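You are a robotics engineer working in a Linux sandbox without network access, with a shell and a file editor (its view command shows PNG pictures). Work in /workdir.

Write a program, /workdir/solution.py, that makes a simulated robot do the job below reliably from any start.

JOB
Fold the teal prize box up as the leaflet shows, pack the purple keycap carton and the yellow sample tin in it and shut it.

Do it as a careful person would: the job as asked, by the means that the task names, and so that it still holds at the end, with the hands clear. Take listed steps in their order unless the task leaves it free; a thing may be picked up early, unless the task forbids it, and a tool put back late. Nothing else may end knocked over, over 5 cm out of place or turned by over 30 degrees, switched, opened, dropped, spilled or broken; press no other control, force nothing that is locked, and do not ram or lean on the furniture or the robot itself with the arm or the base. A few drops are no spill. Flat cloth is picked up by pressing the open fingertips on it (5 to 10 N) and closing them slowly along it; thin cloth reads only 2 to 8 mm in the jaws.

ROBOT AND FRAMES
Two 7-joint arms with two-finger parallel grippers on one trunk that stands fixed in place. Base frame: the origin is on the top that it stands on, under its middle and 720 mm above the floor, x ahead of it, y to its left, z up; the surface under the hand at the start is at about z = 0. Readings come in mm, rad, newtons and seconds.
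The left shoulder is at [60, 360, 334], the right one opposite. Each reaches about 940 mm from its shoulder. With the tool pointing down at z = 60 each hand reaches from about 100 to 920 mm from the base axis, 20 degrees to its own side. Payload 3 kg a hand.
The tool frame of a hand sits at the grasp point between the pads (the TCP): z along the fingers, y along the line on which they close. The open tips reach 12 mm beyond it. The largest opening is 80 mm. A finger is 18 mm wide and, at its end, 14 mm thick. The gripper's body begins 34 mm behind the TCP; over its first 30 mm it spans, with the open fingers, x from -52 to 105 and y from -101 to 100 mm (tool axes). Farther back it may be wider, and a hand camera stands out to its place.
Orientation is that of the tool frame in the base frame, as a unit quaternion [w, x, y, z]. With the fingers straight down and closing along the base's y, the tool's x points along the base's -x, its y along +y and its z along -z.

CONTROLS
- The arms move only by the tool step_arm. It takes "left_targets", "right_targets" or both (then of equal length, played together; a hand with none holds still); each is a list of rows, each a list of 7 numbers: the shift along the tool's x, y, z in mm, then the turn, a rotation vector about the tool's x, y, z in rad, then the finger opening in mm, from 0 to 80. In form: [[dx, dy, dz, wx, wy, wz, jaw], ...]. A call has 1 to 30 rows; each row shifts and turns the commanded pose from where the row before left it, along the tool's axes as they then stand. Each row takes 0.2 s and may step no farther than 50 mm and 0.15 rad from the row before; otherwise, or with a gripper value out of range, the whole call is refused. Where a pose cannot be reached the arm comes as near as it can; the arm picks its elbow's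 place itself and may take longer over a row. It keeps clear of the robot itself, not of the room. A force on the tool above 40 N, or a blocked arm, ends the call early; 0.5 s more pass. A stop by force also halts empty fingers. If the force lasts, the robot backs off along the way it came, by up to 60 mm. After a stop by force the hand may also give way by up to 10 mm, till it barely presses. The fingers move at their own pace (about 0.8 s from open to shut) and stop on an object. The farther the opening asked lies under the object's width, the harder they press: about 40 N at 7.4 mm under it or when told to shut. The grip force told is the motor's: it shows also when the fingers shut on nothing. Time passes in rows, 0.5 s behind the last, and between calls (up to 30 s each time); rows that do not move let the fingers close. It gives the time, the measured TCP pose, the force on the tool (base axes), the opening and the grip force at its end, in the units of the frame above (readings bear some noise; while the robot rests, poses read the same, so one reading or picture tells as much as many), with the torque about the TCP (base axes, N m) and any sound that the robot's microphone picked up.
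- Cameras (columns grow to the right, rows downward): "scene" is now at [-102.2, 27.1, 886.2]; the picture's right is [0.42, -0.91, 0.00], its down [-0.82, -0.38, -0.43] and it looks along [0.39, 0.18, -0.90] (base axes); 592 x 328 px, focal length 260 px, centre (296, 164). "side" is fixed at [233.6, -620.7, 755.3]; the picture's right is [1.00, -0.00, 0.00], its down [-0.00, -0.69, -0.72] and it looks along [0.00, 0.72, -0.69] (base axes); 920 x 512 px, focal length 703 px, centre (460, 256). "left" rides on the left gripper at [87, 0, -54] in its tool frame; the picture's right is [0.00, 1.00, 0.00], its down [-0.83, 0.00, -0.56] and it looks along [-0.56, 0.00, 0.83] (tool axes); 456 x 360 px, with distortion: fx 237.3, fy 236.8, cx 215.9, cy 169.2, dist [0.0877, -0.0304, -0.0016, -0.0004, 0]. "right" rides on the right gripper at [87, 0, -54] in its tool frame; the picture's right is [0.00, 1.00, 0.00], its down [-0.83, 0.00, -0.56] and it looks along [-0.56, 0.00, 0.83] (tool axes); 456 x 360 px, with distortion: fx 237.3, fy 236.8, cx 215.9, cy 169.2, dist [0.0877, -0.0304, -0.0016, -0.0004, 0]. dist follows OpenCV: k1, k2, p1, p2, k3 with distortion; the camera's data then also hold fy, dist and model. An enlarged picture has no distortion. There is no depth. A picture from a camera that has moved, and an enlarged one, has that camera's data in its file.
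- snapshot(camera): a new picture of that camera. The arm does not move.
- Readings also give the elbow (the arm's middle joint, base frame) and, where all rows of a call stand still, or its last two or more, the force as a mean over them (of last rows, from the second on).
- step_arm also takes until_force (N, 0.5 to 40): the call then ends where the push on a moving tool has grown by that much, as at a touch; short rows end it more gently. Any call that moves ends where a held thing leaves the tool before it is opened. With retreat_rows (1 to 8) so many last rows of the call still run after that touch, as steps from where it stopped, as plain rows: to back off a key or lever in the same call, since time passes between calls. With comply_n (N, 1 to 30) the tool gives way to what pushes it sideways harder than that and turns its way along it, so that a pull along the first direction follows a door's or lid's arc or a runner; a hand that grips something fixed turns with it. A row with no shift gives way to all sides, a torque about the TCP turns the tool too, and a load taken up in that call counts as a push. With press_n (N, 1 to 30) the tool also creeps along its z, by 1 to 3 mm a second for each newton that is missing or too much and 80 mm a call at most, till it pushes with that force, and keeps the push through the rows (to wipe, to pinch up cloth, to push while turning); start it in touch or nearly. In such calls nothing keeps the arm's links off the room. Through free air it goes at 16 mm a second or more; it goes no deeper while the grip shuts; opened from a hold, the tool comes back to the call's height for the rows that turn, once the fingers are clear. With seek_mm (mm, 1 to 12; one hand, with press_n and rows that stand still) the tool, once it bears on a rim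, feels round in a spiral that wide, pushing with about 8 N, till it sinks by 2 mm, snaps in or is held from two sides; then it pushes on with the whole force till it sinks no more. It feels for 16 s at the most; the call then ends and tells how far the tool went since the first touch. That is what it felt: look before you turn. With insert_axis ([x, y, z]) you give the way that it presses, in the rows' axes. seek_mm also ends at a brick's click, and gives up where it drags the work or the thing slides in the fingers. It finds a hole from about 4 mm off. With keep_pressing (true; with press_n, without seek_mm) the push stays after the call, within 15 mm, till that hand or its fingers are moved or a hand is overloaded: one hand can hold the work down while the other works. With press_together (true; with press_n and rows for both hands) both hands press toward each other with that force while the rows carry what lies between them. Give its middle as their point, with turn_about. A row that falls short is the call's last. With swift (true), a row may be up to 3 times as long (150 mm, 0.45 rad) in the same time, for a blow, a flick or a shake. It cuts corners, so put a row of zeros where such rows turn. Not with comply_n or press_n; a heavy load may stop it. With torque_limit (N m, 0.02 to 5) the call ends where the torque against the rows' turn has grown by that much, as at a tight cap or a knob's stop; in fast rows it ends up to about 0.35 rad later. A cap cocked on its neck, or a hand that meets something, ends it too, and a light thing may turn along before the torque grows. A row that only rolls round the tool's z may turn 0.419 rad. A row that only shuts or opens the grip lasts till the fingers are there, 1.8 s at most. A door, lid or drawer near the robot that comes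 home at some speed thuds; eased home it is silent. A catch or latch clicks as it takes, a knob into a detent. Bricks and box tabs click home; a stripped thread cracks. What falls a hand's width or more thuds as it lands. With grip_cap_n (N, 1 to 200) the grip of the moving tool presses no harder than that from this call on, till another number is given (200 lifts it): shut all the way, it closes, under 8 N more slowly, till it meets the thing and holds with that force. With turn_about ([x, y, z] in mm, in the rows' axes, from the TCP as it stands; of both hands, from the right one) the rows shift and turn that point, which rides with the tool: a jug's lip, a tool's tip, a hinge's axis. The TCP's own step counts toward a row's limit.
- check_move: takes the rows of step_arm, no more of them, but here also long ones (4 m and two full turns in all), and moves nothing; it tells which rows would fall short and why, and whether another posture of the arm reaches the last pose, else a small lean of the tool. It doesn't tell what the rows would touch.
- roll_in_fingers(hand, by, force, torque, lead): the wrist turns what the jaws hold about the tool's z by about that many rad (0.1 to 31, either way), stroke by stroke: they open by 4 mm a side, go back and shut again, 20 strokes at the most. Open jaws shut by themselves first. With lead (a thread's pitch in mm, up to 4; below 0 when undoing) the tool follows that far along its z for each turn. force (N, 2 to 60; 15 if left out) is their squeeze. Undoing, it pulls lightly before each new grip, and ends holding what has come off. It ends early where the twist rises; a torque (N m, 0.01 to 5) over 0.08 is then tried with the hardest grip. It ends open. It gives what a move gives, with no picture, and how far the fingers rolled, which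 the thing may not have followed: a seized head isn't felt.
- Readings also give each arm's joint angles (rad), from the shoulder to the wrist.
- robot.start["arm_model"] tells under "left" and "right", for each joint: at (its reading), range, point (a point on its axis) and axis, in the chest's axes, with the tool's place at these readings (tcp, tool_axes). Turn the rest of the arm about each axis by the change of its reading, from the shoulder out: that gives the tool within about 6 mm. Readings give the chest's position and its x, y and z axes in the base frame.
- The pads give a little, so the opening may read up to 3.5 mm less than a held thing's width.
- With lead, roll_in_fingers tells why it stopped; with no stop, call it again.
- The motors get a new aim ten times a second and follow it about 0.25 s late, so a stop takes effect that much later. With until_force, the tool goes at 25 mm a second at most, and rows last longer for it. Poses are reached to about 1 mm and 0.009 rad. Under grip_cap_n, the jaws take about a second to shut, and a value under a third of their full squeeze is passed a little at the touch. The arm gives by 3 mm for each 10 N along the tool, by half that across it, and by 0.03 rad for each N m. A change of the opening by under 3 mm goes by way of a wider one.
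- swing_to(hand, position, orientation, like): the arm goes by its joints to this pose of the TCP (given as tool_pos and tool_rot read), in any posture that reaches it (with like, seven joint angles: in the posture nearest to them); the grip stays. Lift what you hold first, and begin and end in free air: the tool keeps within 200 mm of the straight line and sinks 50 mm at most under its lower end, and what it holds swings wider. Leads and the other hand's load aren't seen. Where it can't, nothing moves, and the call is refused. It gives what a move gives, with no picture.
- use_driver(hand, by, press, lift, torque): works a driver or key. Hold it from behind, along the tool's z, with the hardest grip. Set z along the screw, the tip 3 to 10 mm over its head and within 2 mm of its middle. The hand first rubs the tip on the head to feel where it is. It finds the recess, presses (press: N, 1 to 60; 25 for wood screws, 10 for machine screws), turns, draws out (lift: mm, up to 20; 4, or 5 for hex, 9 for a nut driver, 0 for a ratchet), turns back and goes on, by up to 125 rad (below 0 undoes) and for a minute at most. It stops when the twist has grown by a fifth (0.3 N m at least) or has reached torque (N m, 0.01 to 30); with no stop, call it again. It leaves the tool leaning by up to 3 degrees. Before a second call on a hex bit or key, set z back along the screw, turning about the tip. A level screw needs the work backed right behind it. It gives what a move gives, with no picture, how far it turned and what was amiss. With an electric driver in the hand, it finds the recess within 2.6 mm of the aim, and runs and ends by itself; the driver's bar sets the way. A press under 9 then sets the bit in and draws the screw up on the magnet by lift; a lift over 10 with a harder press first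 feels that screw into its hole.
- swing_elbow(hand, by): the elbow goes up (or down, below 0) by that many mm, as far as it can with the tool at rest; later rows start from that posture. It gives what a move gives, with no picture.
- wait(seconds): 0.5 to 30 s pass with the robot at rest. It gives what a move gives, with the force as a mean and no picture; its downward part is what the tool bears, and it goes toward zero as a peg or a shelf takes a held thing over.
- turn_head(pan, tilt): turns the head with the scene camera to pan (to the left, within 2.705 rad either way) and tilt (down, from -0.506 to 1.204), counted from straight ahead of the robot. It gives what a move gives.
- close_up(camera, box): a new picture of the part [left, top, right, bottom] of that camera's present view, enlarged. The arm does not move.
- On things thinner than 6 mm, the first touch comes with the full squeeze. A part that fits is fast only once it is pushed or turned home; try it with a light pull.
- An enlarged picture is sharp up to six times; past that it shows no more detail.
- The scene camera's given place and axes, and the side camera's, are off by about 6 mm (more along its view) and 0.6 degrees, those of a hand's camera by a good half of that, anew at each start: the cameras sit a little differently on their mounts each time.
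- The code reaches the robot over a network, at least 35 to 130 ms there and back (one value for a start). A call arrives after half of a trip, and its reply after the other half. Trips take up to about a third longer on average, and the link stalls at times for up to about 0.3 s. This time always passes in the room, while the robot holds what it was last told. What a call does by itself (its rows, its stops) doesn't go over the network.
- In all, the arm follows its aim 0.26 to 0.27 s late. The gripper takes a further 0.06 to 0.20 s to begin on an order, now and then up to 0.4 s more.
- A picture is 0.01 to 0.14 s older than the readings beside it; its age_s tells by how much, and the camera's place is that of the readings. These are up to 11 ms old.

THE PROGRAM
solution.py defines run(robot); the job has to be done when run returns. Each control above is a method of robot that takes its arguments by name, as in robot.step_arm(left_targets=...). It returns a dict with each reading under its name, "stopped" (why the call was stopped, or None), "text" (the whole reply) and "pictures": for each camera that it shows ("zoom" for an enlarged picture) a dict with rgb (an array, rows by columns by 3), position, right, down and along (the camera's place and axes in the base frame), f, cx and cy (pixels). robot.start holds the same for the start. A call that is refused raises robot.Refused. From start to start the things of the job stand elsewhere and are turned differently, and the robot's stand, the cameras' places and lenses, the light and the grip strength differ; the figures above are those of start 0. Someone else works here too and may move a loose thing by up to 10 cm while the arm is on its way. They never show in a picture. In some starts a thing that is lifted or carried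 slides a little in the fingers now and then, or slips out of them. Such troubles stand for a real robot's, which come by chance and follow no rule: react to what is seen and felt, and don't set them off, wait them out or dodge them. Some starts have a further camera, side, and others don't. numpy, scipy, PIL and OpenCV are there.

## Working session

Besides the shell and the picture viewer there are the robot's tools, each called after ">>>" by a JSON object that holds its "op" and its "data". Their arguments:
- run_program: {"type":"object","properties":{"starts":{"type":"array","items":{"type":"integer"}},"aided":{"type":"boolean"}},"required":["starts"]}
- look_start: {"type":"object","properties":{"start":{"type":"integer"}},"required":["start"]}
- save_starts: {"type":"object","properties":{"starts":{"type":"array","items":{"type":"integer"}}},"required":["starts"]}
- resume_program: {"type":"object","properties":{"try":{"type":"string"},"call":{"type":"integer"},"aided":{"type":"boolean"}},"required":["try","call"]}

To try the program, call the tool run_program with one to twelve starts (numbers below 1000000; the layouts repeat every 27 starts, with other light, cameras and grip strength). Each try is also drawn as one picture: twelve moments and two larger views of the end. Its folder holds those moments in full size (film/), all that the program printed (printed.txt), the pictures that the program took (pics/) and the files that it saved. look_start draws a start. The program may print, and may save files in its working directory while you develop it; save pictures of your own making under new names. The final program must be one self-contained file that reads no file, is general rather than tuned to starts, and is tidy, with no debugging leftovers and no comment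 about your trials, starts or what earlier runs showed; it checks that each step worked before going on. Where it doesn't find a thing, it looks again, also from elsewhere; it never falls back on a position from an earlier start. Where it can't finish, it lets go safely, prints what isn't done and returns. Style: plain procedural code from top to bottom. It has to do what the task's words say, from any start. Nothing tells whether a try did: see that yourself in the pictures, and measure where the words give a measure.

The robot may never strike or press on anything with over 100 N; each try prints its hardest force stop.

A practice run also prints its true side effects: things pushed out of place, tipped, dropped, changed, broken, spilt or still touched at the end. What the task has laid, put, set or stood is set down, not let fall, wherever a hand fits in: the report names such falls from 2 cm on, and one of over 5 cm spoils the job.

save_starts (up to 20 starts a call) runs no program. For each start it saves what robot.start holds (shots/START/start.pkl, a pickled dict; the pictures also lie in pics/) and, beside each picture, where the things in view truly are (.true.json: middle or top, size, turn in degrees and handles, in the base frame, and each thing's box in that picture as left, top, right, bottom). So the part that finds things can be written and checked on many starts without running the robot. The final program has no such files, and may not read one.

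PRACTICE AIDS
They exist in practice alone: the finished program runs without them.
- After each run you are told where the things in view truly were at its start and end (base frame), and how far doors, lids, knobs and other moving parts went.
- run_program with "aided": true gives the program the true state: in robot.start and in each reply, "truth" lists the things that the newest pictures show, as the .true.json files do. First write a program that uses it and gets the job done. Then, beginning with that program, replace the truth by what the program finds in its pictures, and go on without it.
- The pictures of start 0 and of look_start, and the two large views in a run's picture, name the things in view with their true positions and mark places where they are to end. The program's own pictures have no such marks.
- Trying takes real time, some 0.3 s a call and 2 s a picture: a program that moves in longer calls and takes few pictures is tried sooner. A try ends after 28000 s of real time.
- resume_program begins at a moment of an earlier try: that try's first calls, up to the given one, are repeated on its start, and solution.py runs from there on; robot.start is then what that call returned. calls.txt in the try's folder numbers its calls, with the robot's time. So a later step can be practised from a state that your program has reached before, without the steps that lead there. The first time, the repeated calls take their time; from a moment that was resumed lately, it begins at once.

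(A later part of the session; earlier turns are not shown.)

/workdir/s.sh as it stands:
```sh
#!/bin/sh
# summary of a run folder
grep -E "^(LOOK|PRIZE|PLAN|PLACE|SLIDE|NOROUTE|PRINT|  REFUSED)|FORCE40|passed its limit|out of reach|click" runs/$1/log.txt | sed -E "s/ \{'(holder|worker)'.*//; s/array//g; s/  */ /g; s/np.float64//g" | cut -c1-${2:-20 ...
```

```bash
cd /workdir; cat src/d2_see.py
```

```text
# ---------------------------------------------------------------- pictures

CAMERAS = ('scene', 'left', 'right')
SHOT_AXES = ('right', 'down', 'along')
MOUNT_DOUBT = np.array([[4., 4., 6., 0.007, 0.007, 0.007], [2.3, 2.3, 3.5, 0.004, 0.004, 0.004], [2.3, 2.3, 3.5, 0.004, 0.004, 0.004]])
STAND = np.array([(x, side * 360, z, r) for side in (1, -1) for x, z, r in (
    (-25, 0, 112), (55, 0, 100), (30, 70, 92), (60, 140, 82), (60, 210, 82), (60, 270, 90), (60, 334, 100))] + [
    (min(5, 26 - 0.2 * z), 0, z, 54 if z < 160 else 30 - z / 100) for z in range(0, 740, 20)], float)


def robot_balls(camera):
    """Balls that cover what a camera may see of the robot."""
    balls = [STAND]
    for hand in HANDS:
        p, R, centres, _ = chain(hand, joints(hand))
        balls.append(np.column_stack([centres, RADII + 12])[:FIRST_WRIST if hand == camera else None])
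        half = reading(hand, 'opening') / 2
        fingers = np.array([(0, side * y, z, r) for side in (1, -1) for y, z, r in (
            (half + 7, 4, 15), (half + 8, -7, 16), (half + 13, -19, 19), (half + 18, -32, 23), (20, -58, 36), (65, -58, 36))])
        balls.append(np.column_stack([p + fingers[:, :3] @ R.T, fingers[:, 3]]))
        if hand not in free_hands():
            grip, axes = state['held']['keys'][1]
            balls.append([(*(p + R @ axes.T @ ([0, v, 15] - grip)), 34) for v in (-40, -20, 0, 20, 40)])
    return np.concatenate(balls)


def mounted(view, mounts):
    """The view with its camera's place corrected for the way that the camera sits on its mount."""
    (origin, axes), mount = view['told'], mounts[view['camera']]
    return dict(view, origin=origin + axes @ mount[:3], axes=axes @ Rotation.from_rotvec(mount[3:]).as_matrix())


def view_of(camera, reply):
    """A picture without distortion, with its camera's data and a mask of where nothing is in the way."""
    shot = next(iter(reply['pictures'].values()))
    focal, centre = np.array([shot['f'], shot.get('fy', shot['f'])]), np.array([shot['cx'], shot['cy']])
    image = np.dstack([shot['rgb'], np.ones(shot['rgb'].shape[:2])]).astype('f4')
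    if 'dist' in shot:
        image = cv2.undistort(image, np.array([[focal[0], 0, centre[0]], [0, focal[1], centre[1]], [0, 0, 1]]), np.array(shot['dist']))
    view = {'camera': CAMERAS.index(camera), 'told': (np.array(shot['position']), np.array([shot[name] for name in SHOT_AXES]).T),
            'focal': focal, 'centre': centre - 0.5, 'rgb': image[..., :3],
            'clear': ndimage.binary_erosion(image[..., 3] > 0.99, iterations=2)}
    view = mounted(view, state['mounts'])
    pixels = np.stack(np.meshgrid(np.arange(1.5, image.shape[1], 4), np.arange(1.5, image.shape[0], 4)), -1)
    rays = np.dstack([(pixels - centre) / focal, np.ones(pixels.shape[:2])]) @ view['axes'].T
    view['rays'] = rays / np.linalg.norm(rays, axis=-1, keepdims=True)
    balls = robot_balls(camera) - np.append(view['origin'], 0)
    reach = np.sqrt(np.maximum((balls[:, :3] ** 2).sum(1) - balls[:, 3] ** 2, 1))
    hide(view, (view['rays'] @ (balls[:, :3] / reach[:, None]).T).max(-1) > 1)
    hide_tall_things(view)
    return add_colours(view)


def hide(view, rays):
    view['clear'] &= ~np.kron(rays, np.ones((4, 4), bool))


def hide_tall_things(view):
    levels = np.arange(5, min(view['origin'][2], 275), 15)
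    steps = (levels - view['origin'][2])[:, None, None, None] / np.minimum(view['rays'][..., 2:], -0.01)
    under = lookup(ndimage.maximum_filter(state['heights'], 3), view['origin'] + steps * view['rays'])
    hide(view, (under > np.maximum(levels, 35)[:, None, None]).any(0))


def add_colours(view):
    """Maps that are above zero where the picture shows a colour."""
    rgb = view['rgb'] / state['whites'][view['camera']]
    r, g, b = np.moveaxis(rgb, -1, 0)
    bright = rgb.max(-1) + 12
    view['teal'] = (np.minimum(g, b) - r) / bright - 0.23
    view['pale'] = view['teal'] + 0.14
    view['purple'] = np.minimum(b - g - 0.11 * bright, r - g - 0.025 * bright) / bright
    view['yellow'] = np.minimum(g - b - 0.34 * bright, g - r + 0.23 * bright) / bright
    view['vivid'] = np.minimum(np.ptp(rgb, axis=-1) / bright - 0.36, bright / 100 - 0.4)
    view['plain'] = np.minimum(0.05 - np.ptp(cv2.blur(rgb, (5, 5)), axis=-1) / bright, bright / 100 - 0.7)
    return view


def project(view, points):
    """Pixels of points, and the size of a pixel at each."""
    local = (points - view['origin']) @ view['axes']
    depth = np.maximum(local[..., 2:], 1)
    return view['centre'] + view['focal'] * local[..., :2] / depth, depth[..., 0] / view['focal'][0]


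def at_pixels(image, pixels):
    column, row = (np.clip(pixels[..., i] + 0.5, 0, image.shape[1 - i] - 1).astype(int) for i in (0, 1))
    return image[row, column]


def votes(views, colour, points):
    """For each view and point: 1 where it shows the colour, -1 where it shows something else, 0 where it shows nothing."""
    return np.array([at_pixels(np.where(view[colour] > 0, 1, -1).astype('i1') * view['clear'], project(view, points)[0])
                     for view in views])


def poses_around(pose, reach, step, swing, turn):
    shifts, turns = np.arange(-reach, reach + step / 2, step), np.radians(np.arange(-swing, swing + turn / 2, turn))
    return pose + np.stack(np.meshgrid(shifts, shifts, turns), -1).reshape(-1, 3)


def best_match(views, colour, inside, outside, poses, pass_mark=0.):
    """The pose at which the inside points show a colour and the outside points do not, and its score.

    Each view adds up to 1 to the score, less the pass mark.
    """
    points = np.vstack([inside, outside])
    weights = np.concatenate([np.full(len(part), sign * 0.5 / max(len(part), 1)) for sign, part in ((1, inside), (-1, outside))])
    scores = []
    for part in np.array_split(poses, len(poses) // 2000 + 1):
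        seen = votes(views, colour, placed(part, points))
        scores.extend(seen.sum(0) @ weights - pass_mark * np.abs(seen).sum(0) @ np.abs(weights))
    best = poses[np.array(scores) >= max(scores) - 1e-6]
    return best[pose_distance(best, best.mean(0)).argmin()], max(scores)


# ---------------------------------------------------------------- seeing the box

RIM = np.concatenate([(part['rim'] + np.roll(part['rim'], -1, 0)) / 2 for part in PANELS.values()])
RIM_WAY = np.concatenate([np.roll(part['rim'], -1, 0) - part['rim'] for part in PANELS.values()]) / 14
RIM_PANEL = np.concatenate([[name] * len(part['rim']) for name, part in PANELS.items()])


def folded(points, pose, bends):
    """Points of the flat sheet, one for each point of its rim, put where they are on the folded box."""
    moved = np.empty_like(points)
    for name, (R, t) in panel_frames(bends).items():
        moved[..., RIM_PANEL == name, :] = points[..., RIM_PANEL == name, :] @ R.T + t
    return placed(pose, moved)


def silhouette(view, pose, bends):
    mask = np.zeros(view['clear'].shape, 'u1')
    for name, (R, t) in panel_frames(bends).items():
        rim = PANELS[name]['rim']
        pixels, size = project(view, placed(pose, np.vstack([rim - 1.5 * UP, rim + 1.5 * UP]) @ R.T + t))
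        pixels = pixels[size > 0.1]
        if len(pixels):
            cv2.fillConvexPoly(mask, cv2.convexHull(np.round(pixels * 16).astype('i4')), 1, shift=4)
    return mask > 0


def find_edges(view, pose, bends, reach):
    """For the rim points on the box's outline in a view: which they are, the way outward, and where along it the teal ends."""
    (pixels, ahead, face), (size, _, _) = project(view, folded(np.stack([RIM, RIM + RIM_WAY, RIM + 1.5 * UP]), pose, bends))
    outward = (ahead - pixels) @ [[0, 1], [-1, 0]]
    outward /= np.linalg.norm(outward, axis=1, keepdims=True) + 1e-9
    mask = silhouette(view, pose, bends)
    probe = outward * np.maximum(2.2, 3 / size)[:, None]
    outward *= np.where(at_pixels(mask, pixels + probe), -1, 1)[:, None]
    chosen = np.nonzero(np.all([at_pixels(view['clear'], pixels + outward * (gap / size)[:, None]) for gap in (-4, 0, 4)] + [
        ~at_pixels(mask, pixels + outward * np.maximum(2.2, gap / size)[:, None]) for gap in (3, 6, 9)] + [size > 0.1], 0))[0]
    pixels, outward, size = pixels[chosen], outward[chosen], size[chosen]
    thickness = np.abs(((face[chosen] - pixels) * outward).sum(1))
    gaps = np.linspace(-reach, reach, 61)
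    line = pixels[:, None] + outward[:, None] * (thickness[:, None] + gaps / size[:, None])[..., None]
    teal = ndimage.map_coordinates(view['teal'], [line[..., 1], line[..., 0]], order=1)
    ends = (teal[:, :-1] > 0) & (teal[:, 1:] <= 0) & at_pixels(view['clear'], line)[:, 1:]
    gap = np.where(ends, gaps[:-1] + (gaps[1] - gaps[0]) * teal[:, :-1] / np.maximum(teal[:, :-1] - teal[:, 1:], 1e-6), 99)
    gap = np.take_along_axis(gap, np.abs(gap).argmin(1)[:, None], 1)[:, 0]
    return {'chosen': chosen, 'outward': outward * size[:, None], 'gap': gap, 'noise': 2 + 1.2 * size}


def fit_box(views, pose, bends, doubt, calibrate=False):
    """Fit the box's pose and folding angles, and the cameras' mounts if asked, to the box's outline in these views.

    The result also tells the share of the outline that was found where it should be, and the length of that outline.
    """
    names = [name for name in bends if bends[name]]
    first = np.concatenate([pose, [bends[name] for name in names], state['mounts'].ravel()])
    doubts = np.concatenate([[doubt, doubt, doubt / 150], [3.] * len(names), MOUNT_DOUBT.ravel() if calibrate else []])

    def unpacked(values):
        return {'pose': values[:3], 'bends': {**bends, **dict(zip(names, values[3:]))}, 'mounts': values[-18:].reshape(3, 6)}

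    def outline(values, edges):
        fit = unpacked(values)
        points = folded(RIM, fit['pose'], fit['bends'])
        return np.concatenate([(project(mounted(view, fit['mounts']), points[edge['chosen']])[0] * edge['outward']).sum(1)
                               for view, edge in zip(views, edges)])

    values = first.copy()
    for reach in np.maximum(doubt * np.array([1, 0.8, 0.55, 0.33, 0, 0, 0]), 6):
        fit = unpacked(values)
        edges = [find_edges(mounted(view, fit['mounts']), fit['pose'], fit['bends'], reach) for view in views]
        gap, noise = (np.concatenate([edge[key] for edge in edges]) for key in ('gap', 'noise'))
        weight = (gap < 99) / noise ** 2 / (1 + (4 * gap / reach) ** 2)
        now = outline(values, edges)
        slopes = 100 * np.array([outline(values + step, edges) - now for step in np.eye(len(doubts), len(first)) * doubts[:, None] / 100])
        drift = (values - first)[:len(doubts)] / doubts
        values[:len(doubts)] += doubts * np.linalg.solve(slopes * weight @ slopes.T + np.eye(len(doubts)), slopes @ (weight * gap) - drift)
    state['edges'] = edges  #D
    return dict(unpacked(values), share=(np.abs(gap) < 4).sum() / max(len(gap), 1), length=14 * len(gap))


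def search_box(views, bends, poses):
    """The pose among these, or near one of them, that puts most of the box where the views show teal."""
    points = np.concatenate([(0.8 * part['rim'][::3] + 0.2 * part['rim'].mean(0)) @ R.T + t
                             for part, (R, t) in zip(PANELS.values(), panel_frames(bends).values())])
    pose = best_match(views, 'teal', points, points[:0], poses.reshape(-1, 3))[0]
    return best_match(views, 'teal', points, points[:0], poses_around(pose, 25, 5, 9, 3))[0]


def best_outcome(views, pose, outcomes):
    """The set of folding angles that suits the views best; of equally good ones, the nearest to the first."""
    scores = [-6. * sum(abs(outcome[name] - outcomes[0][name]) for name in outcome) for outcome in outcomes]
    for view in views:
        worth = np.where(view['teal'] > 0, 1, -1) * view['clear'] * project(view, pose * [1, 1, 0])[1].clip(0, 4) ** 2
        scores = np.add(scores, [worth[silhouette(view, pose, state['bends'] | outcome)].sum() for outcome in outcomes])
    return outcomes[np.argmax(scores)]


def balance_whites(views):
    """Take the grey of the table in front of the robot as each camera's white."""
    ground = CELLS[50:85, 65:115].reshape(-1, 3)
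    for camera in range(3):
        colours = [at_pixels(view['rgb'], pixels)[at_pixels(view['clear'] & (view['vivid'] < -0.18), pixels)]
                   for view in views if view['camera'] == camera for pixels in project(view, ground)[:1]]
        white = np.median(np.concatenate([np.ones((1, 3)), *colours]), 0)
        state['whites'][camera] = white / white.mean()
    for view in views:
        add_colours(view)
```

```bash
cd /workdir; cat src/d3_room.py
```

```text
# ---------------------------------------------------------------- seeing the room

PRIZES = {'purple keycap carton': {'colour': 'purple', 'size': np.array([50., 95.]), 'across': -32.},
          'yellow sample tin': {'colour': 'yellow', 'size': np.array([48., 78.]), 'across': 34.5}}
DRAWINGS = [(u, w) for w in (236, 151) for u in (-150, -50, 50, 150)] + [(-155, 62), (-27, 60), (127, 56)]
MARGINS = [(u, w) for w in (236, 151) for u in (-205, -100, 0, 100, 205)] + [
    (u, w) for w in (275, 195, 107) for u in (-150, -50, 50, 150)] + [(-95, 60), (45, 60), (80, 60), (185, 56)]


def local_cells(pose):
    """Each cell of the map in the axes of a thing."""
    return np.moveaxis((CELLS - pose * [1, 1, 0]) @ pose_axes(pose), -1, 0)[:2]


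def cells_under_box():
    mask = np.zeros(SHAPE[:2], 'u1')
    for name, (R, t) in panel_frames(state['bends']).items():
        corners = placed(state['pose'], PANELS[name]['outline'] @ R.T + t)
        cv2.fillPoly(mask, [np.round((corners - CORNER)[:, 1::-1] / CELL).astype('i4')], 1)
    return mask > 0


def find_leaflet(views):
    """Heights of the leaflet on its stand, which is told by the pattern of its drawings."""
    drawings, margins = (np.array([(u, 0.485 * w - 99, 0.875 * w) for u, w in spots]) for spots in (DRAWINGS, MARGINS))
    pose = best_match(views, 'pale', drawings, margins, poses_around(np.array([250., 0, 0]), 550, 25, 175, 10))[0]
    drawings, margins = ((points[:, None] + [(0, 0, 0), (16, 0, 0), (-16, 0, 0), (0, 5, 9), (0, -5, -9)]).reshape(-1, 3)
                         for points in (drawings, margins))
    near = [poses_around(pose + placed(pose * UP, shift * U), 25, 5, 10, 2.5) for shift in (-100, -50, 0, 50, 100)]
    pose, score = best_match(views, 'pale', drawings, margins, np.vstack(near))
    state['leaflet'] = pose, score  #D
    u, v = local_cells(pose)
    return np.clip(1.9 * (v + 106), 0, 272) * (np.abs(u) < 218) * (v < 104) * (score > 0.3)


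def find_prize(views, name, within):
    """The pose of a prize in a part of the map, or None."""
    colour, half = PRIZES[name]['colour'], PRIZES[name]['size'] / 2
    rim = np.array([(a, b) for a in np.linspace(-1, 1, 5) for b in np.linspace(-1, 1, 9) if max(abs(a), abs(b)) == 1])

    def rings(*gaps):
        return np.array([[*point, 15.5] for gap in gaps for point in rim * (half + gap)])

    spots = CELLS[within & ndimage.binary_dilation((votes(views, colour, CELLS + 15 * UP) > 0).any(0))]
    if len(spots) == 0:
        return None
    poses = (spots[:, None] + np.outer(np.radians(np.arange(0, 180, 15)), UP)).reshape(-1, 3)
    pose = best_match(views, colour, rings(-7), rings(12, 30), poses, 0.55)[0]
    for reach in (9, 3):
        pose, score = best_match(views, colour, rings(-1, -3, -6), rings(1.5, 4, 7, 10), poses_around(pose, reach, reach / 4, reach, reach / 4), 0.3)
    state['score'] = score  #D
    return pose if score > 0.15 else None


def find_table(views, covered):
    """The table top: the convex shape round the box and the plain grey that goes on from it."""
    plain = ndimage.binary_opening((votes(views, 'plain', CELLS) > 0).any(0), iterations=3)
    parts = ndimage.label(plain | ndimage.binary_dilation(covered, iterations=3))[0]
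    top = np.isin(parts, parts[covered]) & plain | ndimage.binary_erosion(covered, iterations=6)
    hull = cv2.convexHull(np.argwhere(top)[:, ::-1].astype('i4'))
    return cv2.fillConvexPoly(np.zeros(SHAPE[:2], 'u1'), hull, 1) > 0


def find_other_things(views, within):
    """Heights of whatever else lies on the table: all the space that no view can see through, if it shows some colour."""
    for view in views:
        box = ndimage.binary_dilation(silhouette(view, state['pose'], state['bends']) & (view['pale'] > 0), iterations=2)
        view['bare'] = ndimage.binary_opening(view['plain'] > 0, iterations=2) | box
    heights = np.zeros(SHAPE[:2])
    for z in range(0, 100, 10):
        seen = votes(views, 'bare', CELLS + (z + 3) * UP)
        heights[within & (seen.max(0) < 1) & (seen.min(0) < 0) & (heights >= z)] = z + 10
    parts = ndimage.label(ndimage.binary_opening(heights > 0, iterations=2))[0]
    coloured = (parts > 0) & np.isin(parts, parts[(votes(views, 'vivid', CELLS + 10 * UP) > 0).any(0)])
    things = ndimage.binary_fill_holes(ndimage.binary_closing(coloured, iterations=2))
    return ndimage.grey_dilation(np.maximum(ndimage.grey_closing(heights, 7), 10) * things, 3)


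def cells_within(pose, size):
    u, v = local_cells(pose)
    return (np.abs(u) < size[0] / 2) & (np.abs(v) < size[1] / 2)


def update_map(with_prizes=True):
    heights = state['heights'].copy()
    if with_prizes:
        heights[cells_within(state['board'], (166, 166))] = 8
        for name, pose in state['prizes'].items():
            heights[cells_within(pose, PRIZES[name]['size'] + 8)] = 25
    map_room(heights, state['table top'])


# ---------------------------------------------------------------- looking

TOUR = np.array([[0.1, -0.8, 0., 2.45, 0., 1.5, -1.47], [0.45, -0.2, 0., 2., 0., 1.35, -2.75], [-0.8, -0.23, 0., 2., 0., 1.35, -3.3]])


def picture(camera):
    return view_of(camera, state['robot'].snapshot(camera=camera))


def close_up(points):
    """An enlarged picture of these points from the head."""
    pixels = project(state['overview'], points)[0]
    size = np.array(state['overview']['clear'].shape[::-1])
    low = np.clip(pixels.min(0) - 14, 0, size - 60)
    return view_of('scene', state['robot'].close_up(camera='scene', box=[*low.tolist(), *np.clip(pixels.max(0) + 14, low + 60, size).tolist()]))


def tour(variant):
    """Pictures of the table from the head and from high postures of the free hands. Each variant looks from elsewhere."""
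    views = []
    park()
    for pan in (0.5 * variant, -0.5 * variant, 0.) if variant else (0.,):
        note(state['robot'].turn_head(pan=pan, tilt=1.2))
        views.append(picture('scene'))
    state['overview'] = views[-1]
    for hand in free_hands():
        for q in TOUR + variant * np.array([-0.12, 0, 0, 0, 0, 0, 0.9]):
            travel({hand: q})
            views.append(picture(hand))
        park()
    return views


def survey():
    """Find the box, the prizes, the table and what else is on it, and learn how the cameras sit on their mounts."""
    map_room(270. * (CELLS[..., 0] > 380), np.ones(SHAPE[:2], bool))
    for hand in HANDS:
        rise(hand, 400)
    views = []
    for variant in range(3):
        views += tour(variant)
        if make_out_room(views):
            return update_map()
    raise Trouble('the box or a prize is not to be found')


def make_out_room(views):
    balance_whites(views)
    state['heights'] = find_leaflet(views)
    for view in views:
        hide_tall_things(view)
    fit = max((fit_box(views, search_box(views, {}, poses), {}, 30, True) for poses in np.split(POSES[::2, ::2], 4, 2)),
              key=lambda fit: fit['share'])
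    if fit['share'] < 0.75:
        return False
    state['pose'], state['mounts'] = fit['pose'], fit['mounts']
    views = [mounted(view, fit['mounts']) for view in views]
    state['prizes'] = {name: find_prize(views, name, np.ones(SHAPE[:2], bool)) for name in PRIZES}
    if any(pose is None for pose in state['prizes'].values()):
        return False
    carton, tin = state['prizes'].values()
    state['board'] = np.append((carton + tin)[:2] / 2, np.arctan2(*(tin - carton)[1::-1]))
    state['board'] += placed(state['board'] * UP, -12 * V)
    state['table top'] = find_table(views, cells_under_box())
    others = find_other_things(views, state['table top'] & ~cells_within(state['board'], (190, 190)))
    state['heights'] = np.maximum(state['heights'], others)
    return True


def see_box(outcomes=({},), views=()):
    """Get the arms out of the way and find the box again, and which of these sets of folding angles it has come to."""
    park()
    pose, bends = state['pose'], state['bends'] | outcomes[0]
    views = [close_up(placed(pose, np.vstack([rim_points(bends), rim_points(state['bends'])]))), *views]
    for attempt in range(4):
        if attempt:
            views = views + tour(attempt - 2) if attempt > 1 else [views[0], picture('scene')]
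            pose = search_box(views, bends, poses_around(state['pose'], 140, 20, 60 * attempt, 10))
        for doubt in (20, 8):
            pose = fit_box(views, pose, bends, doubt)['pose']
            outcome = best_outcome(views, pose, outcomes)
            bends = state['bends'] | outcome
        fit = fit_box(views, pose, bends, 8)
        trace_look('park', fit, views, outcome)  #D
        if fit['share'] > 0.75 - 0.05 * attempt and fit['length'] > 300:
            state['pose'], state['bends'] = fit['pose'], bends
            return views
    raise Trouble('the box is not to be found')


def check_box(hands):
    """Look at the box once more from the hands above it."""
    views = [picture(hand) for hand in hands]
    fit = fit_box(views, state['pose'], state['bends'], 10)
    trace_look('hover', fit, views)  #D
    if fit['length'] > 100 and fit['share'] < 0.55 or pose_distance(fit['pose'], state['pose']) > 20:
        raise Trouble('the box is not where it was')
    state['pose'] = fit['pose']


def see_prize(name, views):
    """Find a prize again, in these views or else from farther round."""
    for attempt in range(4):
        pose = find_prize(views, name, state['table top'])
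        if pose is not None:
            return pose
        views = views + (tour(attempt - 1) if attempt else [picture('scene')])
    raise Trouble('the %s is not to be found' % name)
```

```bash
cd /workdir; cat src/x_exp.py; cat src/x_common.py | head -90; ls runs | tail -20
```

```text
SURVEY = np.array([[0.1, -0.8, 0., 2.45, 0., 1.5, -1.47], [0.45, -0.2, 0., 2., 0., 1.35, -2.75], [-0.8, -0.23, 0., 2., 0., 1.35, -3.3]])


def run(robot):
    import pickle
    t0 = time.time()
    state['robot'] = robot
    note(robot.start)
    state['aim'] = {hand: tool_pose(hand) for hand in HANDS}
    state['jaw'] = {hand: 80. for hand in HANDS}
    state['bends'] = {}; state['pose'] = np.zeros(3)
    map_room(270. * (CELLS[..., 0] > 380), np.ones(SHAPE[:2], bool))
    for hand in HANDS:
        rise(hand, 400)
    park()
    data = []
    note(robot.turn_head(pan=0., tilt=1.2))
    data.append(note(robot.snapshot(camera='scene')))
    for hand in HANDS:
        for q in SURVEY:
            travel({hand: q})
            data.append(note(robot.snapshot(camera=hand)))
        park()
    data.append(note(robot.close_up(camera='scene', box=[200, 120, 400, 231])))
    data.append(note(robot.close_up(camera='scene', box=[220, 100, 380, 260])))
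    pickle.dump(data, open('survey.pkl', 'wb'))
    print('real', time.strftime('%X', time.gmtime(t0)), time.time() - t0, time.process_time())


def begin(robot, start):
    import json
    state['robot'] = robot
    note(robot.start)
    state['aim'] = {hand: tool_pose(hand) for hand in HANDS}
    state['jaw'] = {hand: float(np.clip(round(reading(hand, 'opening').item()), 0, 80)) for hand in HANDS}
    things = {}
    for c in ['scene', 'side', 'left', 'right']:
        for t in json.load(open(f'/workdir/shots/{start}/pics/000_{c}.true.json'))['things']: things[t['name']] = t
    map_room(*true_room(things, FAMILY[start])); state['things'] = things; state['start'] = start
    state['bends'] = true_bends()
    state['pose'] = np.array([*things['teal prize box']['centre'][:2], np.radians(things['teal prize box']['yaw'])])
    if '' in TRUE: state['pose'] = true_pose()


def see(cam='scene'):
    state.setdefault('cams', {})[cam] = note(state['robot'].snapshot(camera=cam))['pictures'][cam]
    state['pose'] = true_pose(); state['bends'].update(true_bends())
    if cam == 'scene' and 'side' in state['cams']: see('side')
    else: ang('SEE')


def find_place(steps, limit=500):
    effort, before, room = pose_graph(state['bends'])
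    free = np.nonzero((room > 10) & np.isfinite(effort))[0]
    free = np.random.default_rng(0).permutation(free)[:limit]
    total = np.full(len(free), 99.)
    for step in steps:
        s = np.array([r[0] for r in assignments(step, POSES.reshape(-1, 3)[free])])
        total = np.minimum(total, s); free, total = free[total > 0], total[total > 0]
    k = np.argmax(total - effort[free] / 150); log('PLACE', POSES.reshape(-1, 3)[free[k]] * [1, 1, 57.3], total[k], effort[free[k]], len(free))
    return free[k]


def bring(goal):
    for _ in range(8):
        if pose_distance(POSES.reshape(-1, 3)[goal], state['pose']) < 14: return
        slide(way_to(goal, pose_graph(state['bends'])[1])); park(); see()


def do(step, act):
    for attempt in range(3):
        score, plan = assignments(step, state['pose'][None])[0]
        if score < 9 or attempt:
            bring(find_place([step])); score, plan = assignments(step, state['pose'][None])[0]
        log('PLAN', act.__name__, round(score), {r: (plan[r]['hand'], plan[r]['spot'], plan[r]['keys'][1][1][:, 0], plan[r]['keys'][1][1][:, 2]) for r in plan})
        try: take_places(plan)
        except Trouble as why:
            log('TROUBLE', why)
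            for hand in HANDS:
                if aim(hand)[0][2] < 100: rise(hand)
            continue
        act(plan); leave_places(plan); state['pose'] = true_pose(); state['bends'].update(true_bends())
        return


def pack(name, u):
    t = state['things'][name]; prize = np.array([*t['centre'][:2], np.radians(t['yaw'])])
    state['packing'] = True; map_room(*true_room(state['things'], FAMILY[state['start']]))
    score, plan = assignments(pick_step(24), prize[None])[0]
    pick = plan['worker']; hand = pick['hand']
    log('PICK', name, score, hand, pick['hold'])
    step = put_step(hand, u, pick['hold'])
    state['packing'] = False; map_room(*true_room(state['things'], FAMILY[state['start']]))
    score, plan = assignments(step, state['pose'][None])[0]
    if score < 9:
        bring(find_place([step])); score, plan = assignments(step, state['pose'][None])[0]
    put = plan['worker']
    travel({OTHER[hand]: HOME, hand: pick['q'][0]})
    above, down = [(placed(prize, p), pose_axes(prize) @ R) for p, R in pick['keys']]
    move(hand, [above], 70); note(state['robot'].snapshot(camera=hand))
    lower(hand, *down)
    move(hand, [down[0]], 0)
    move(hand, [down[0] + 10 * UP, above[0]])
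    travel({hand: put['q'][0]})
    note(state['robot'].snapshot(camera=hand))
    p, R = on_box(*put['keys'][1])
    lower(hand, p + 12 * UP, R)
    touch(hand, -20 * UP, 3)
    log('   down', TRUE.get(name))
    move(hand, [aim(hand)[0]] * 2, reading(hand, 'opening') + 6)
    rise(hand, 130)
    note(state['robot'].snapshot(camera=hand)); log('   put', TRUE.get(name))
059_start16
059_start17
059_start2
059_start4
059_start5
059_start6
059_start9
060_start18
060_start19
060_start20
060_start21
060_start22
060_start23
060_start24
060_start25
060_start26
061_start2
061_start23
061_start5
061_start9
```

```bash
cd /workdir; ./s.sh 061_start2 170 | head -80
```

```text
PLAN left side 19 t 39.3 [318.6 149.4 156.2]
LOOK 1 hover pic 9 share 0.96 len 1120 moved [ 0.6 -0.6 0.2] err [-0.2 -0.4 0.4] 
 t77 l [-156.5 0.1 12.5] e [0. 0. 0.] F [ 0.3 -0.1 0.1] j 0.0 STOP row 6 (left hand): the force on the tool passed its limit a 
PRINT left side: the left hand was stopped or fell short
LOOK 2 park pic 10 share 0.95 len 1722 moved [-0.5 0.4 -0.1] err [-0.7 -0. 0.3] {'LS': (0, 0, 0.0)}
PLAN left side 23 t 97.8 [318.6 149.7 156.3]
LOOK 3 hover pic 12 share 0.95 len 1120 moved [ 0.9 -0.9 0.2] err [ 0.2 -0.9 0.4] 
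LOOK 4 park pic 15 share 0.94 len 2800 moved [ 1.2 -1. -0.1] err [-0.2 -0.5 0.4] {'LS': (8, 8, 2.5)}
PLAN left side 17 t 173.4 [317.4 152.3 156.4]
NOROUTE left [[-1.12, -0.3, -0.02, 2.2, -0.01, 1.25, -0.49], [0.59, 0.24, -0.0, 2.45, 0.0, 0.45, -2.96], [1.83, 0.52, -0.54, 2.1, 0.0, 0.64, -1.39]]
LOOK 5 hover pic 17 share 0.95 len 1148 moved [-1.1 -0.7 -0. ] err [-1.4 -1.2 0.4] 
NOROUTE left [[0.45, 0.24, 0.13, 2.45, -0.07, 0.45, -2.9], [-1.15, -0.3, 0.0, 2.2, 0.0, 1.25, -0.5], [1.8, 0.51, -0.51, 2.1, -0.03, 0.63, -1.36]]
LOOK 6 park pic 20 share 0.94 len 3066 moved [ 4.6 -1.8 -0.1] err [-0.2 -0.2 0.3] {'LS': (76, 75, 72.3)}
PLACE [460. 160. 120.] score 22 effort 214 room 34 free 5668
SLIDE left left side 8 [460. 160. 120.]
LOOK 7 hover pic 21 share 0.97 len 476 moved [ 0.2 -3.9 -0.2] err [-0. -4.1 0.1] 
LOOK 8 park pic 22 share 0.96 len 1694 moved [2.9 3.1 0.3] err [-0.4 -0.7 0.3] 
PLAN right side 18 t 283.8 [455.8 161. 120.4]
 REFUSED swing left [1.46, -0.84, -1.59, 2.84, -1.33, 0.87, 0.03] [-1.155, -0.3, 0.003, 2.199, 0.003, 1.25, -0.501] it found no way there; nothing moved
 REFUSED swing left [1.46, -0.84, -1.59, 2.84, -1.33, 0.87, 0.03] [0.815, 0.569, 0.028, 1.883, -0.028, 0.691, -1.239] it found no way there; nothing moved
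 REFUSED swing left [1.46, -0.84, -1.59, 2.84, -1.33, 0.87, 0.03] [0.815, 0.569, 0.028, 1.883, -0.028, 0.691, -1.239] it found no way there; nothing moved
 REFUSED swing left [1.46, -0.84, -1.59, 2.84, -1.33, 0.87, 0.03] [0.815, 0.569, 0.028, 1.883, -0.028, 0.691, -1.237] it found no way there; nothing moved
PRINT right side: the arms have no free way
LOOK 9 park pic 23 share 0.95 len 1680 moved [ 0. 0.1 -0. ] err [-0.4 -0.6 0.3] {'RS': (4, 4, 0.8)}
PLAN right side 11 t 303.7 [455.7 160.9 120.4]
 REFUSED swing left [1.46, -0.84, -1.59, 2.84, -1.33, 0.87, 0.03] [-1.168, -0.298, 0.017, 2.197, 0.007, 1.253, -0.504] it found no way there; nothing moved
 REFUSED swing left [1.46, -0.84, -1.59, 2.84, -1.33, 0.87, 0.03] [0.848, 0.588, 0.033, 1.85, -0.031, 0.707, -1.203] it found no way there; nothing moved
 REFUSED swing left [1.46, -0.84, -1.59, 2.84, -1.33, 0.87, 0.03] [0.848, 0.588, 0.033, 1.85, -0.031, 0.707, -1.203] it found no way there; nothing moved
 REFUSED swing left [1.46, -0.84, -1.59, 2.84, -1.33, 0.87, 0.03] [0.848, 0.588, 0.033, 1.85, -0.031, 0.707, -1.203] it found no way there; nothing moved
PRINT right side: the arms have no free way
LOOK 10 park pic 24 share 0.95 len 1680 moved [0.1 0.1 0. ] err [-0.3 -0.5 0.4] {'RS': (4, 4, 0.8)}
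PLACE [400. 120. 100.] score 22 effort 114 room 16 free 3694
SLIDE left left side 4 [400. 120. 100.]
LOOK 11 hover pic 25 share 0.97 len 448 moved [-0.1 -2.2 -0.1] err [-0.4 -2.7 0.3] 
LOOK 12 park pic 26 share 0.96 len 1652 moved [1.6 1.8 0.6] err [ 0.1 -0.9 0.6] 
PLAN right side 23 t 348.8 [397.9 121.3 100.6]
 REFUSED swing left [1.52, -0.84, -1.59, 2.85, -1.33, 0.87, -0.25] [-1.131, -0.298, -0.017, 2.197, -0.003, 1.251, -0.497] it found no way there; nothing moved
 REFUSED swing left [1.52, -0.84, -1.59, 2.85, -1.33, 0.87, -0.25] [0.864, 0.379, 0.026, 2.217, -0.023, 0.543, -0.85] it found no way there; nothing moved
 REFUSED swing left [1.52, -0.84, -1.59, 2.85, -1.33, 0.87, -0.25] [0.864, 0.379, 0.026, 2.217, -0.023, 0.543, -0.85] it found no way there; nothing moved
 REFUSED swing left [1.52, -0.84, -1.59, 2.85, -1.33, 0.87, -0.25] [0.862, 0.379, 0.026, 2.217, -0.021, 0.543, -0.852] it found no way there; nothing moved
PRINT right side: the arms have no free way
LOOK 13 park pic 27 share 0.95 len 1652 moved [-0. 0.1 -0. ] err [ 0.1 -0.9 0.6] {'RS': (4, 4, 0.7)}
PLAN right side 14 t 366.8 [397.9 121.3 100.6]
 REFUSED swing left [1.52, -0.84, -1.59, 2.85, -1.33, 0.87, -0.25] [-1.121, -0.298, -0.026, 2.197, -0.007, 1.251, -0.496] it found no way there; nothing moved
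 REFUSED swing left [1.52, -0.84, -1.59, 2.85, -1.33, 0.87, -0.25] [0.243, 0.426, 0.586, 2.33, -0.033, 0.302, -0.955] it found no way there; nothing moved
 REFUSED swing left [1.52, -0.84, -1.59, 2.85, -1.33, 0.87, -0.25] [0.243, 0.426, 0.586, 2.33, -0.033, 0.302, -0.955] it found no way there; nothing moved
 REFUSED swing left [1.52, -0.84, -1.59, 2.85, -1.33, 0.87, -0.25] [0.244, 0.424, 0.583, 2.33, -0.035, 0.304, -0.953] it found no way there; nothing moved
PRINT right side: the arms have no free way
LOOK 14 park pic 28 share 0.96 len 1652 moved [ 0.3 -0.1 0. ] err [ 0.4 -1. 0.6] {'RS': (0, 0, 0.7)}
PLACE [300. 160. 30.] score 18 effort 294 room 36 free 5668
SLIDE right left side 9 [300. 160. 30.]
LOOK 15 hover pic 29 share 0.96 len 392 moved [-1. 0. -0.2] err [-0.6 -1. 0.4] 
LOOK 16 park pic 30 share 0.85 len 1498 moved [ 3.5 -0.9 0.5] err [ 1.6 -2.1 0.5] 
PLACE [280. 100. 0.] score 20 effort 130 room 20 free 5668
SLIDE right left side 5 [280. 100. 0.]
LOOK 17 hover pic 31 share 1.00 len 322 moved [-0.6 2.6 -0.5] err [1. 0.5 0. ] 
LOOK 18 park pic 32 share 0.90 len 1848 moved [ 5.1 -1.5 0.7] err [ 4.1 -1.5 0.7] 
PLAN right side 20 t 436.5 [285.1 98.5 0.7]
LOOK 19 hover pic 34 share 0.98 len 1246 moved [-6.8 -1.8 -0.3] err [-2.7 -3.3 0.3] 
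LOOK 20 park pic 37 share 0.93 len 3710 moved [ 2.4 2.8 -0.2] err [ 1.7 -1.5 0.2] {'RS': (80, 79, 74.7)}
PLAN right back ear 21 t 504.5 [280.7 99.5 0.2]
LOOK 21 hover pic 39 share 0.98 len 812 moved [-0.6 -1.6 -0.2] err [ 1.1 -3.1 -0. ] 
LOOK 22 park pic 42 share 0.93 len 2660 moved [ 2.4 0.9 -0.2] err [ 1.5 -2.1 -0.2] {'RBE': (85, 85, 85.5)}
PLAN right front ear 19 t 571.4 [282.5 98.9 -0.2]
LOOK 23 hover pic 44 share 0.84 len 1036 moved [-1.9 1.2 0.2] err [-0.4 -1. -0. ] 
LOOK 24 park pic 47 share 0.89 len 2884 moved [ 2.7 0.1 -0.1] err [ 2.3 0.2 -0.1] {'RFE': (88, 88, 83.2)}
PLAN left front ear 18 t 638.6 [283.3 100.2 -0.1]
LOOK 25 hover pic 49 share 0.93 len 1190 moved [-3. -1.6 -0.1] err [-0.6 -1.5 -0.2] 
LOOK 26 park pic 52 share 0.83 len 2940 moved [ 1.7 0.8 -0.2] err [ 1.1 0.3 -0.4] {'LFE': (85, 85, 82.8)}
PLACE [340. 180. 40.] score 21 effort 191 room 29 free 4683
SLIDE left right side 6 [340. 180. 40.]
LOOK 27 hover pic 53 share 0.91 len 462 moved [ 0.3 -0.2 -0.3] err [ 1.4 0.1 -0.7] 
LOOK 28 park pic 54 share 0.98 len 1526 moved [-0.1 -4.8 0.2] err [ 1.2 -3.3 0.2] 
PLAN left back ear 21 t 723.4 [343. 176.3 40.2]
LOOK 29 hover pic 56 share 0.92 len 1106 moved [-0.4 2.2 -0. ] err [ 0.8 -1. 0.1] 
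LOOK 30 park pic 59 share 0.97 len 2576 moved [ 0.8 -2.3 -0.2] err [ 1.5 -2. -0. ] {'LBE': (85, 85, 83.1)}
PLACE [280. 100. 90.] score 21 effort 216 room 25 free 4973
SLIDE right left side 7 [280. 100. 90.]
LOOK 31 hover pic 60 share 1.00 len 364 moved [-0.9 -0.7 -0.4] err [ 0.6 -2.7 -0.4] 
LOOK 32 park pic 61 share 0.92 len 1540 moved [ 0.9 -0.2 0.2] err [ 0.9 -0.2 0.2] 
```

View /workdir/start0/pics/000_side.png

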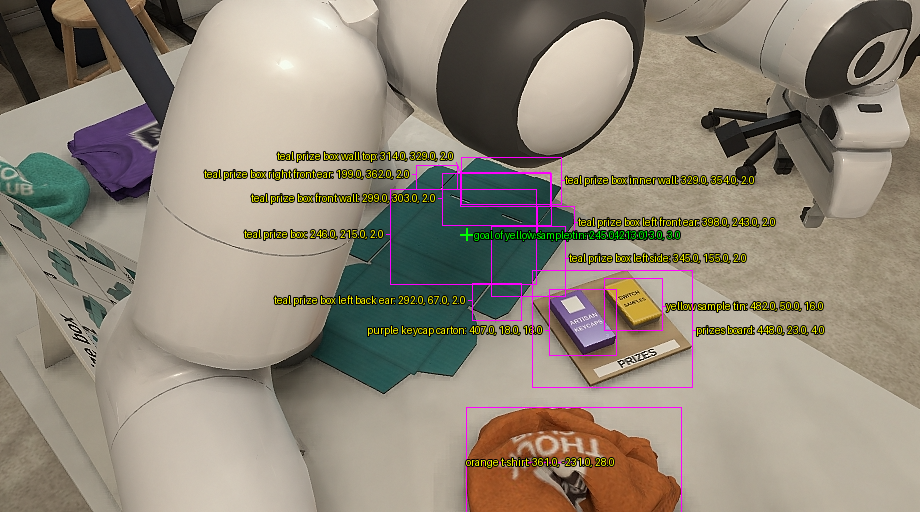

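```bash
cd /workdir; ./s.sh 061_start2 150 | tail -n +81 | grep -E "PLAN|PRINT|click" ; grep -n "PLAN front" runs/061_start*/log.txt | cut -c1-330
```

```text
PLAN front wall 21 t 819.0 [280.2 100.9 90.2]
 t891 l [ 60.1 -71. 25.9] e [ 0.1 -0.7 1.7] F [1.1 0. 6.7] j 9.1 ['heard: click, click']
PLAN back wall 22 t 941.8 [416.2 181.3 100.7]
PLAN left lid wing 21 t 1008.7 [247. 251.9 204. ]
PLAN right lid wing 21 t 1079.0 [246. 251.5 203.5]
PLAN lid flap 19 t 1151.1 [246.8 251.5 203.8]
PLAN purple keycap carton 22 t 1244.5 [301.1 163.9 180.2]
PLAN yellow sample tin 22 t 1315.2 [343.6 103. 170.1]
PLAN lid 22 t 1391.8 [361.8 139.1 300.2]
PRINT The box is folded, packed and shut.
runs/061_start2/log.txt:495:PLAN front wall 21 t 819.0 [280.2 100.9  90.2] {'holder': ('right', array([0., 0., 0.]), array([0., 1., 0.]), array([ 0.,  0., -1.])), 'worker': ('left', array([  -0., -206.,   -0.]), array([1., 0., 0.]), array([ 0.,  0., -1.]))}
runs/061_start23/log.txt:489:PLAN front wall 20 t 838.1 [340.9 180.7   0.3] {'holder': ('left', array([0., 0., 0.]), array([0., 1., 0.]), array([ 0.,  0., -1.])), 'worker': ('right', array([  -0., -206.,   -0.]), array([1., 0., 0.]), array([ 0.,  0., -1.]))}
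runs/061_start5/log.txt:435:PLAN front wall 17 t 748.3 [ 303.5 -113.6 -209.6] {'holder': ('right', array([0., 0., 0.]), array([0., 1., 0.]), array([ 0.,  0., -1.])), 'worker': ('left', array([  -0., -206.,   -0.]), array([1., 0., 0.]), array([ 0.,  0., -1.]))}
runs/061_start5/log.txt:484:PLAN front wall 16 t 817.2 [ 299.8 -118.7 -208.1] {'holder': ('right', array([0., 0., 0.]), array([ 0., -1.,  0.]), array([ 0.,  0., -1.])), 'worker': ('left', array([  -0., -206.,   -0.]), array([1., 0., 0.]), array([ 0.,  0., -1.]))}
runs/061_start5/log.txt:524:PLAN front wall 19 t 875.3 [ 321.6 -157.2 -209.5] {'holder': ('right', array([0., 0., 0.]), array([ 0., -1.,  0.]), array([ 0.,  0., -1.])), 'worker': ('left', array([  -0., -206.,   -0.]), array([1., 0., 0.]), array([ 0.,  0., -1.]))}
runs/061_start5/log.txt:600:PLAN front wall 27 t 987.6 [ 262.5 -177.  -179.8] {'holder': ('right', array([0., 0., 0.]), array([ 0., -1.,  0.]), array([ 0.,  0., -1.])), 'worker': ('left', array([  -0., -206.,   -0.]), array([1., 0., 0.]), array([ 0.,  0., -1.]))}
runs/061_start5/log.txt:617:PLAN front wall 11 t 1013.8 [ 265.8 -176.4 -180.4] {'holder': ('right', array([0., 0., 0.]), array([0., 1., 0.]), array([ 0.,  0., -1.])), 'worker': ('left', array([  -0., -206.,   -0.]), array([1., 0., 0.]), array([ 0.,  0., -1.]))}
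runs/061_start9/log.txt:408:PLAN front wall 20 t 689.2 [ 280.2 -180.9 -179.4] {'holder': ('right', array([0., 0., 0.]), array([0., 1., 0.]), array([ 0.,  0., -1.])), 'worker': ('left', array([  -0., -206.,   -0.]), array([1., 0., 0.]), array([ 0.,  0., -1.]))}
runs/061_start9/log.txt:486:PLAN front wall 25 t 794.9 [ 277.9 -183.1 -179.2] {'holder': ('right', array([0., 0., 0.]), array([ 0., -1.,  0.]), array([ 0.,  0., -1.])), 'worker': ('left', array([  -0., -206.,   -0.]), array([1., 0., 0.]), array([ 0.,  0., -1.]))}
runs/061_start9/log.txt:505:PLAN front wall 17 t 823.0 [ 277.9 -183.7 -179.2] {'holder': ('right', array([0., 0., 0.]), array([ 0. , -0.9,  0.5]), array([ 0. , -0.5, -0.9])), 'worker': ('left', array([  -0., -206.,   -0.]), array([1., 0., 0.]), array([ 0.,  0., -1.]))}
runs/061_start9/log.txt:601:PLAN front wall 23 t 951.8 [ 259.9 -219.3 -169.9] {'holder': ('right', array([0., 0., 0.]), array([0., 1., 0.]), array([ 0.,  0., -1.])), 'worker': ('left', array([  -0., -206.,   -0.]), array([-1.,  0.,  0.]), array([ 0.,  0., -1.]))}
runs/061_start9/log.txt:639:PLAN front wall 19 t 1008.6 [ 279.2 -220.5 -189.5] {'holder': ('right', array([0., 0., 0.]), array([ 0. , -0.9,  0.5]), array([ 0. , -0.5, -0.9])), 'worker': ('left', array([  -0., -206.,   -0.]), array([-1.,  0.,  0.]), array([ 0.,  0., -1.]))}
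```

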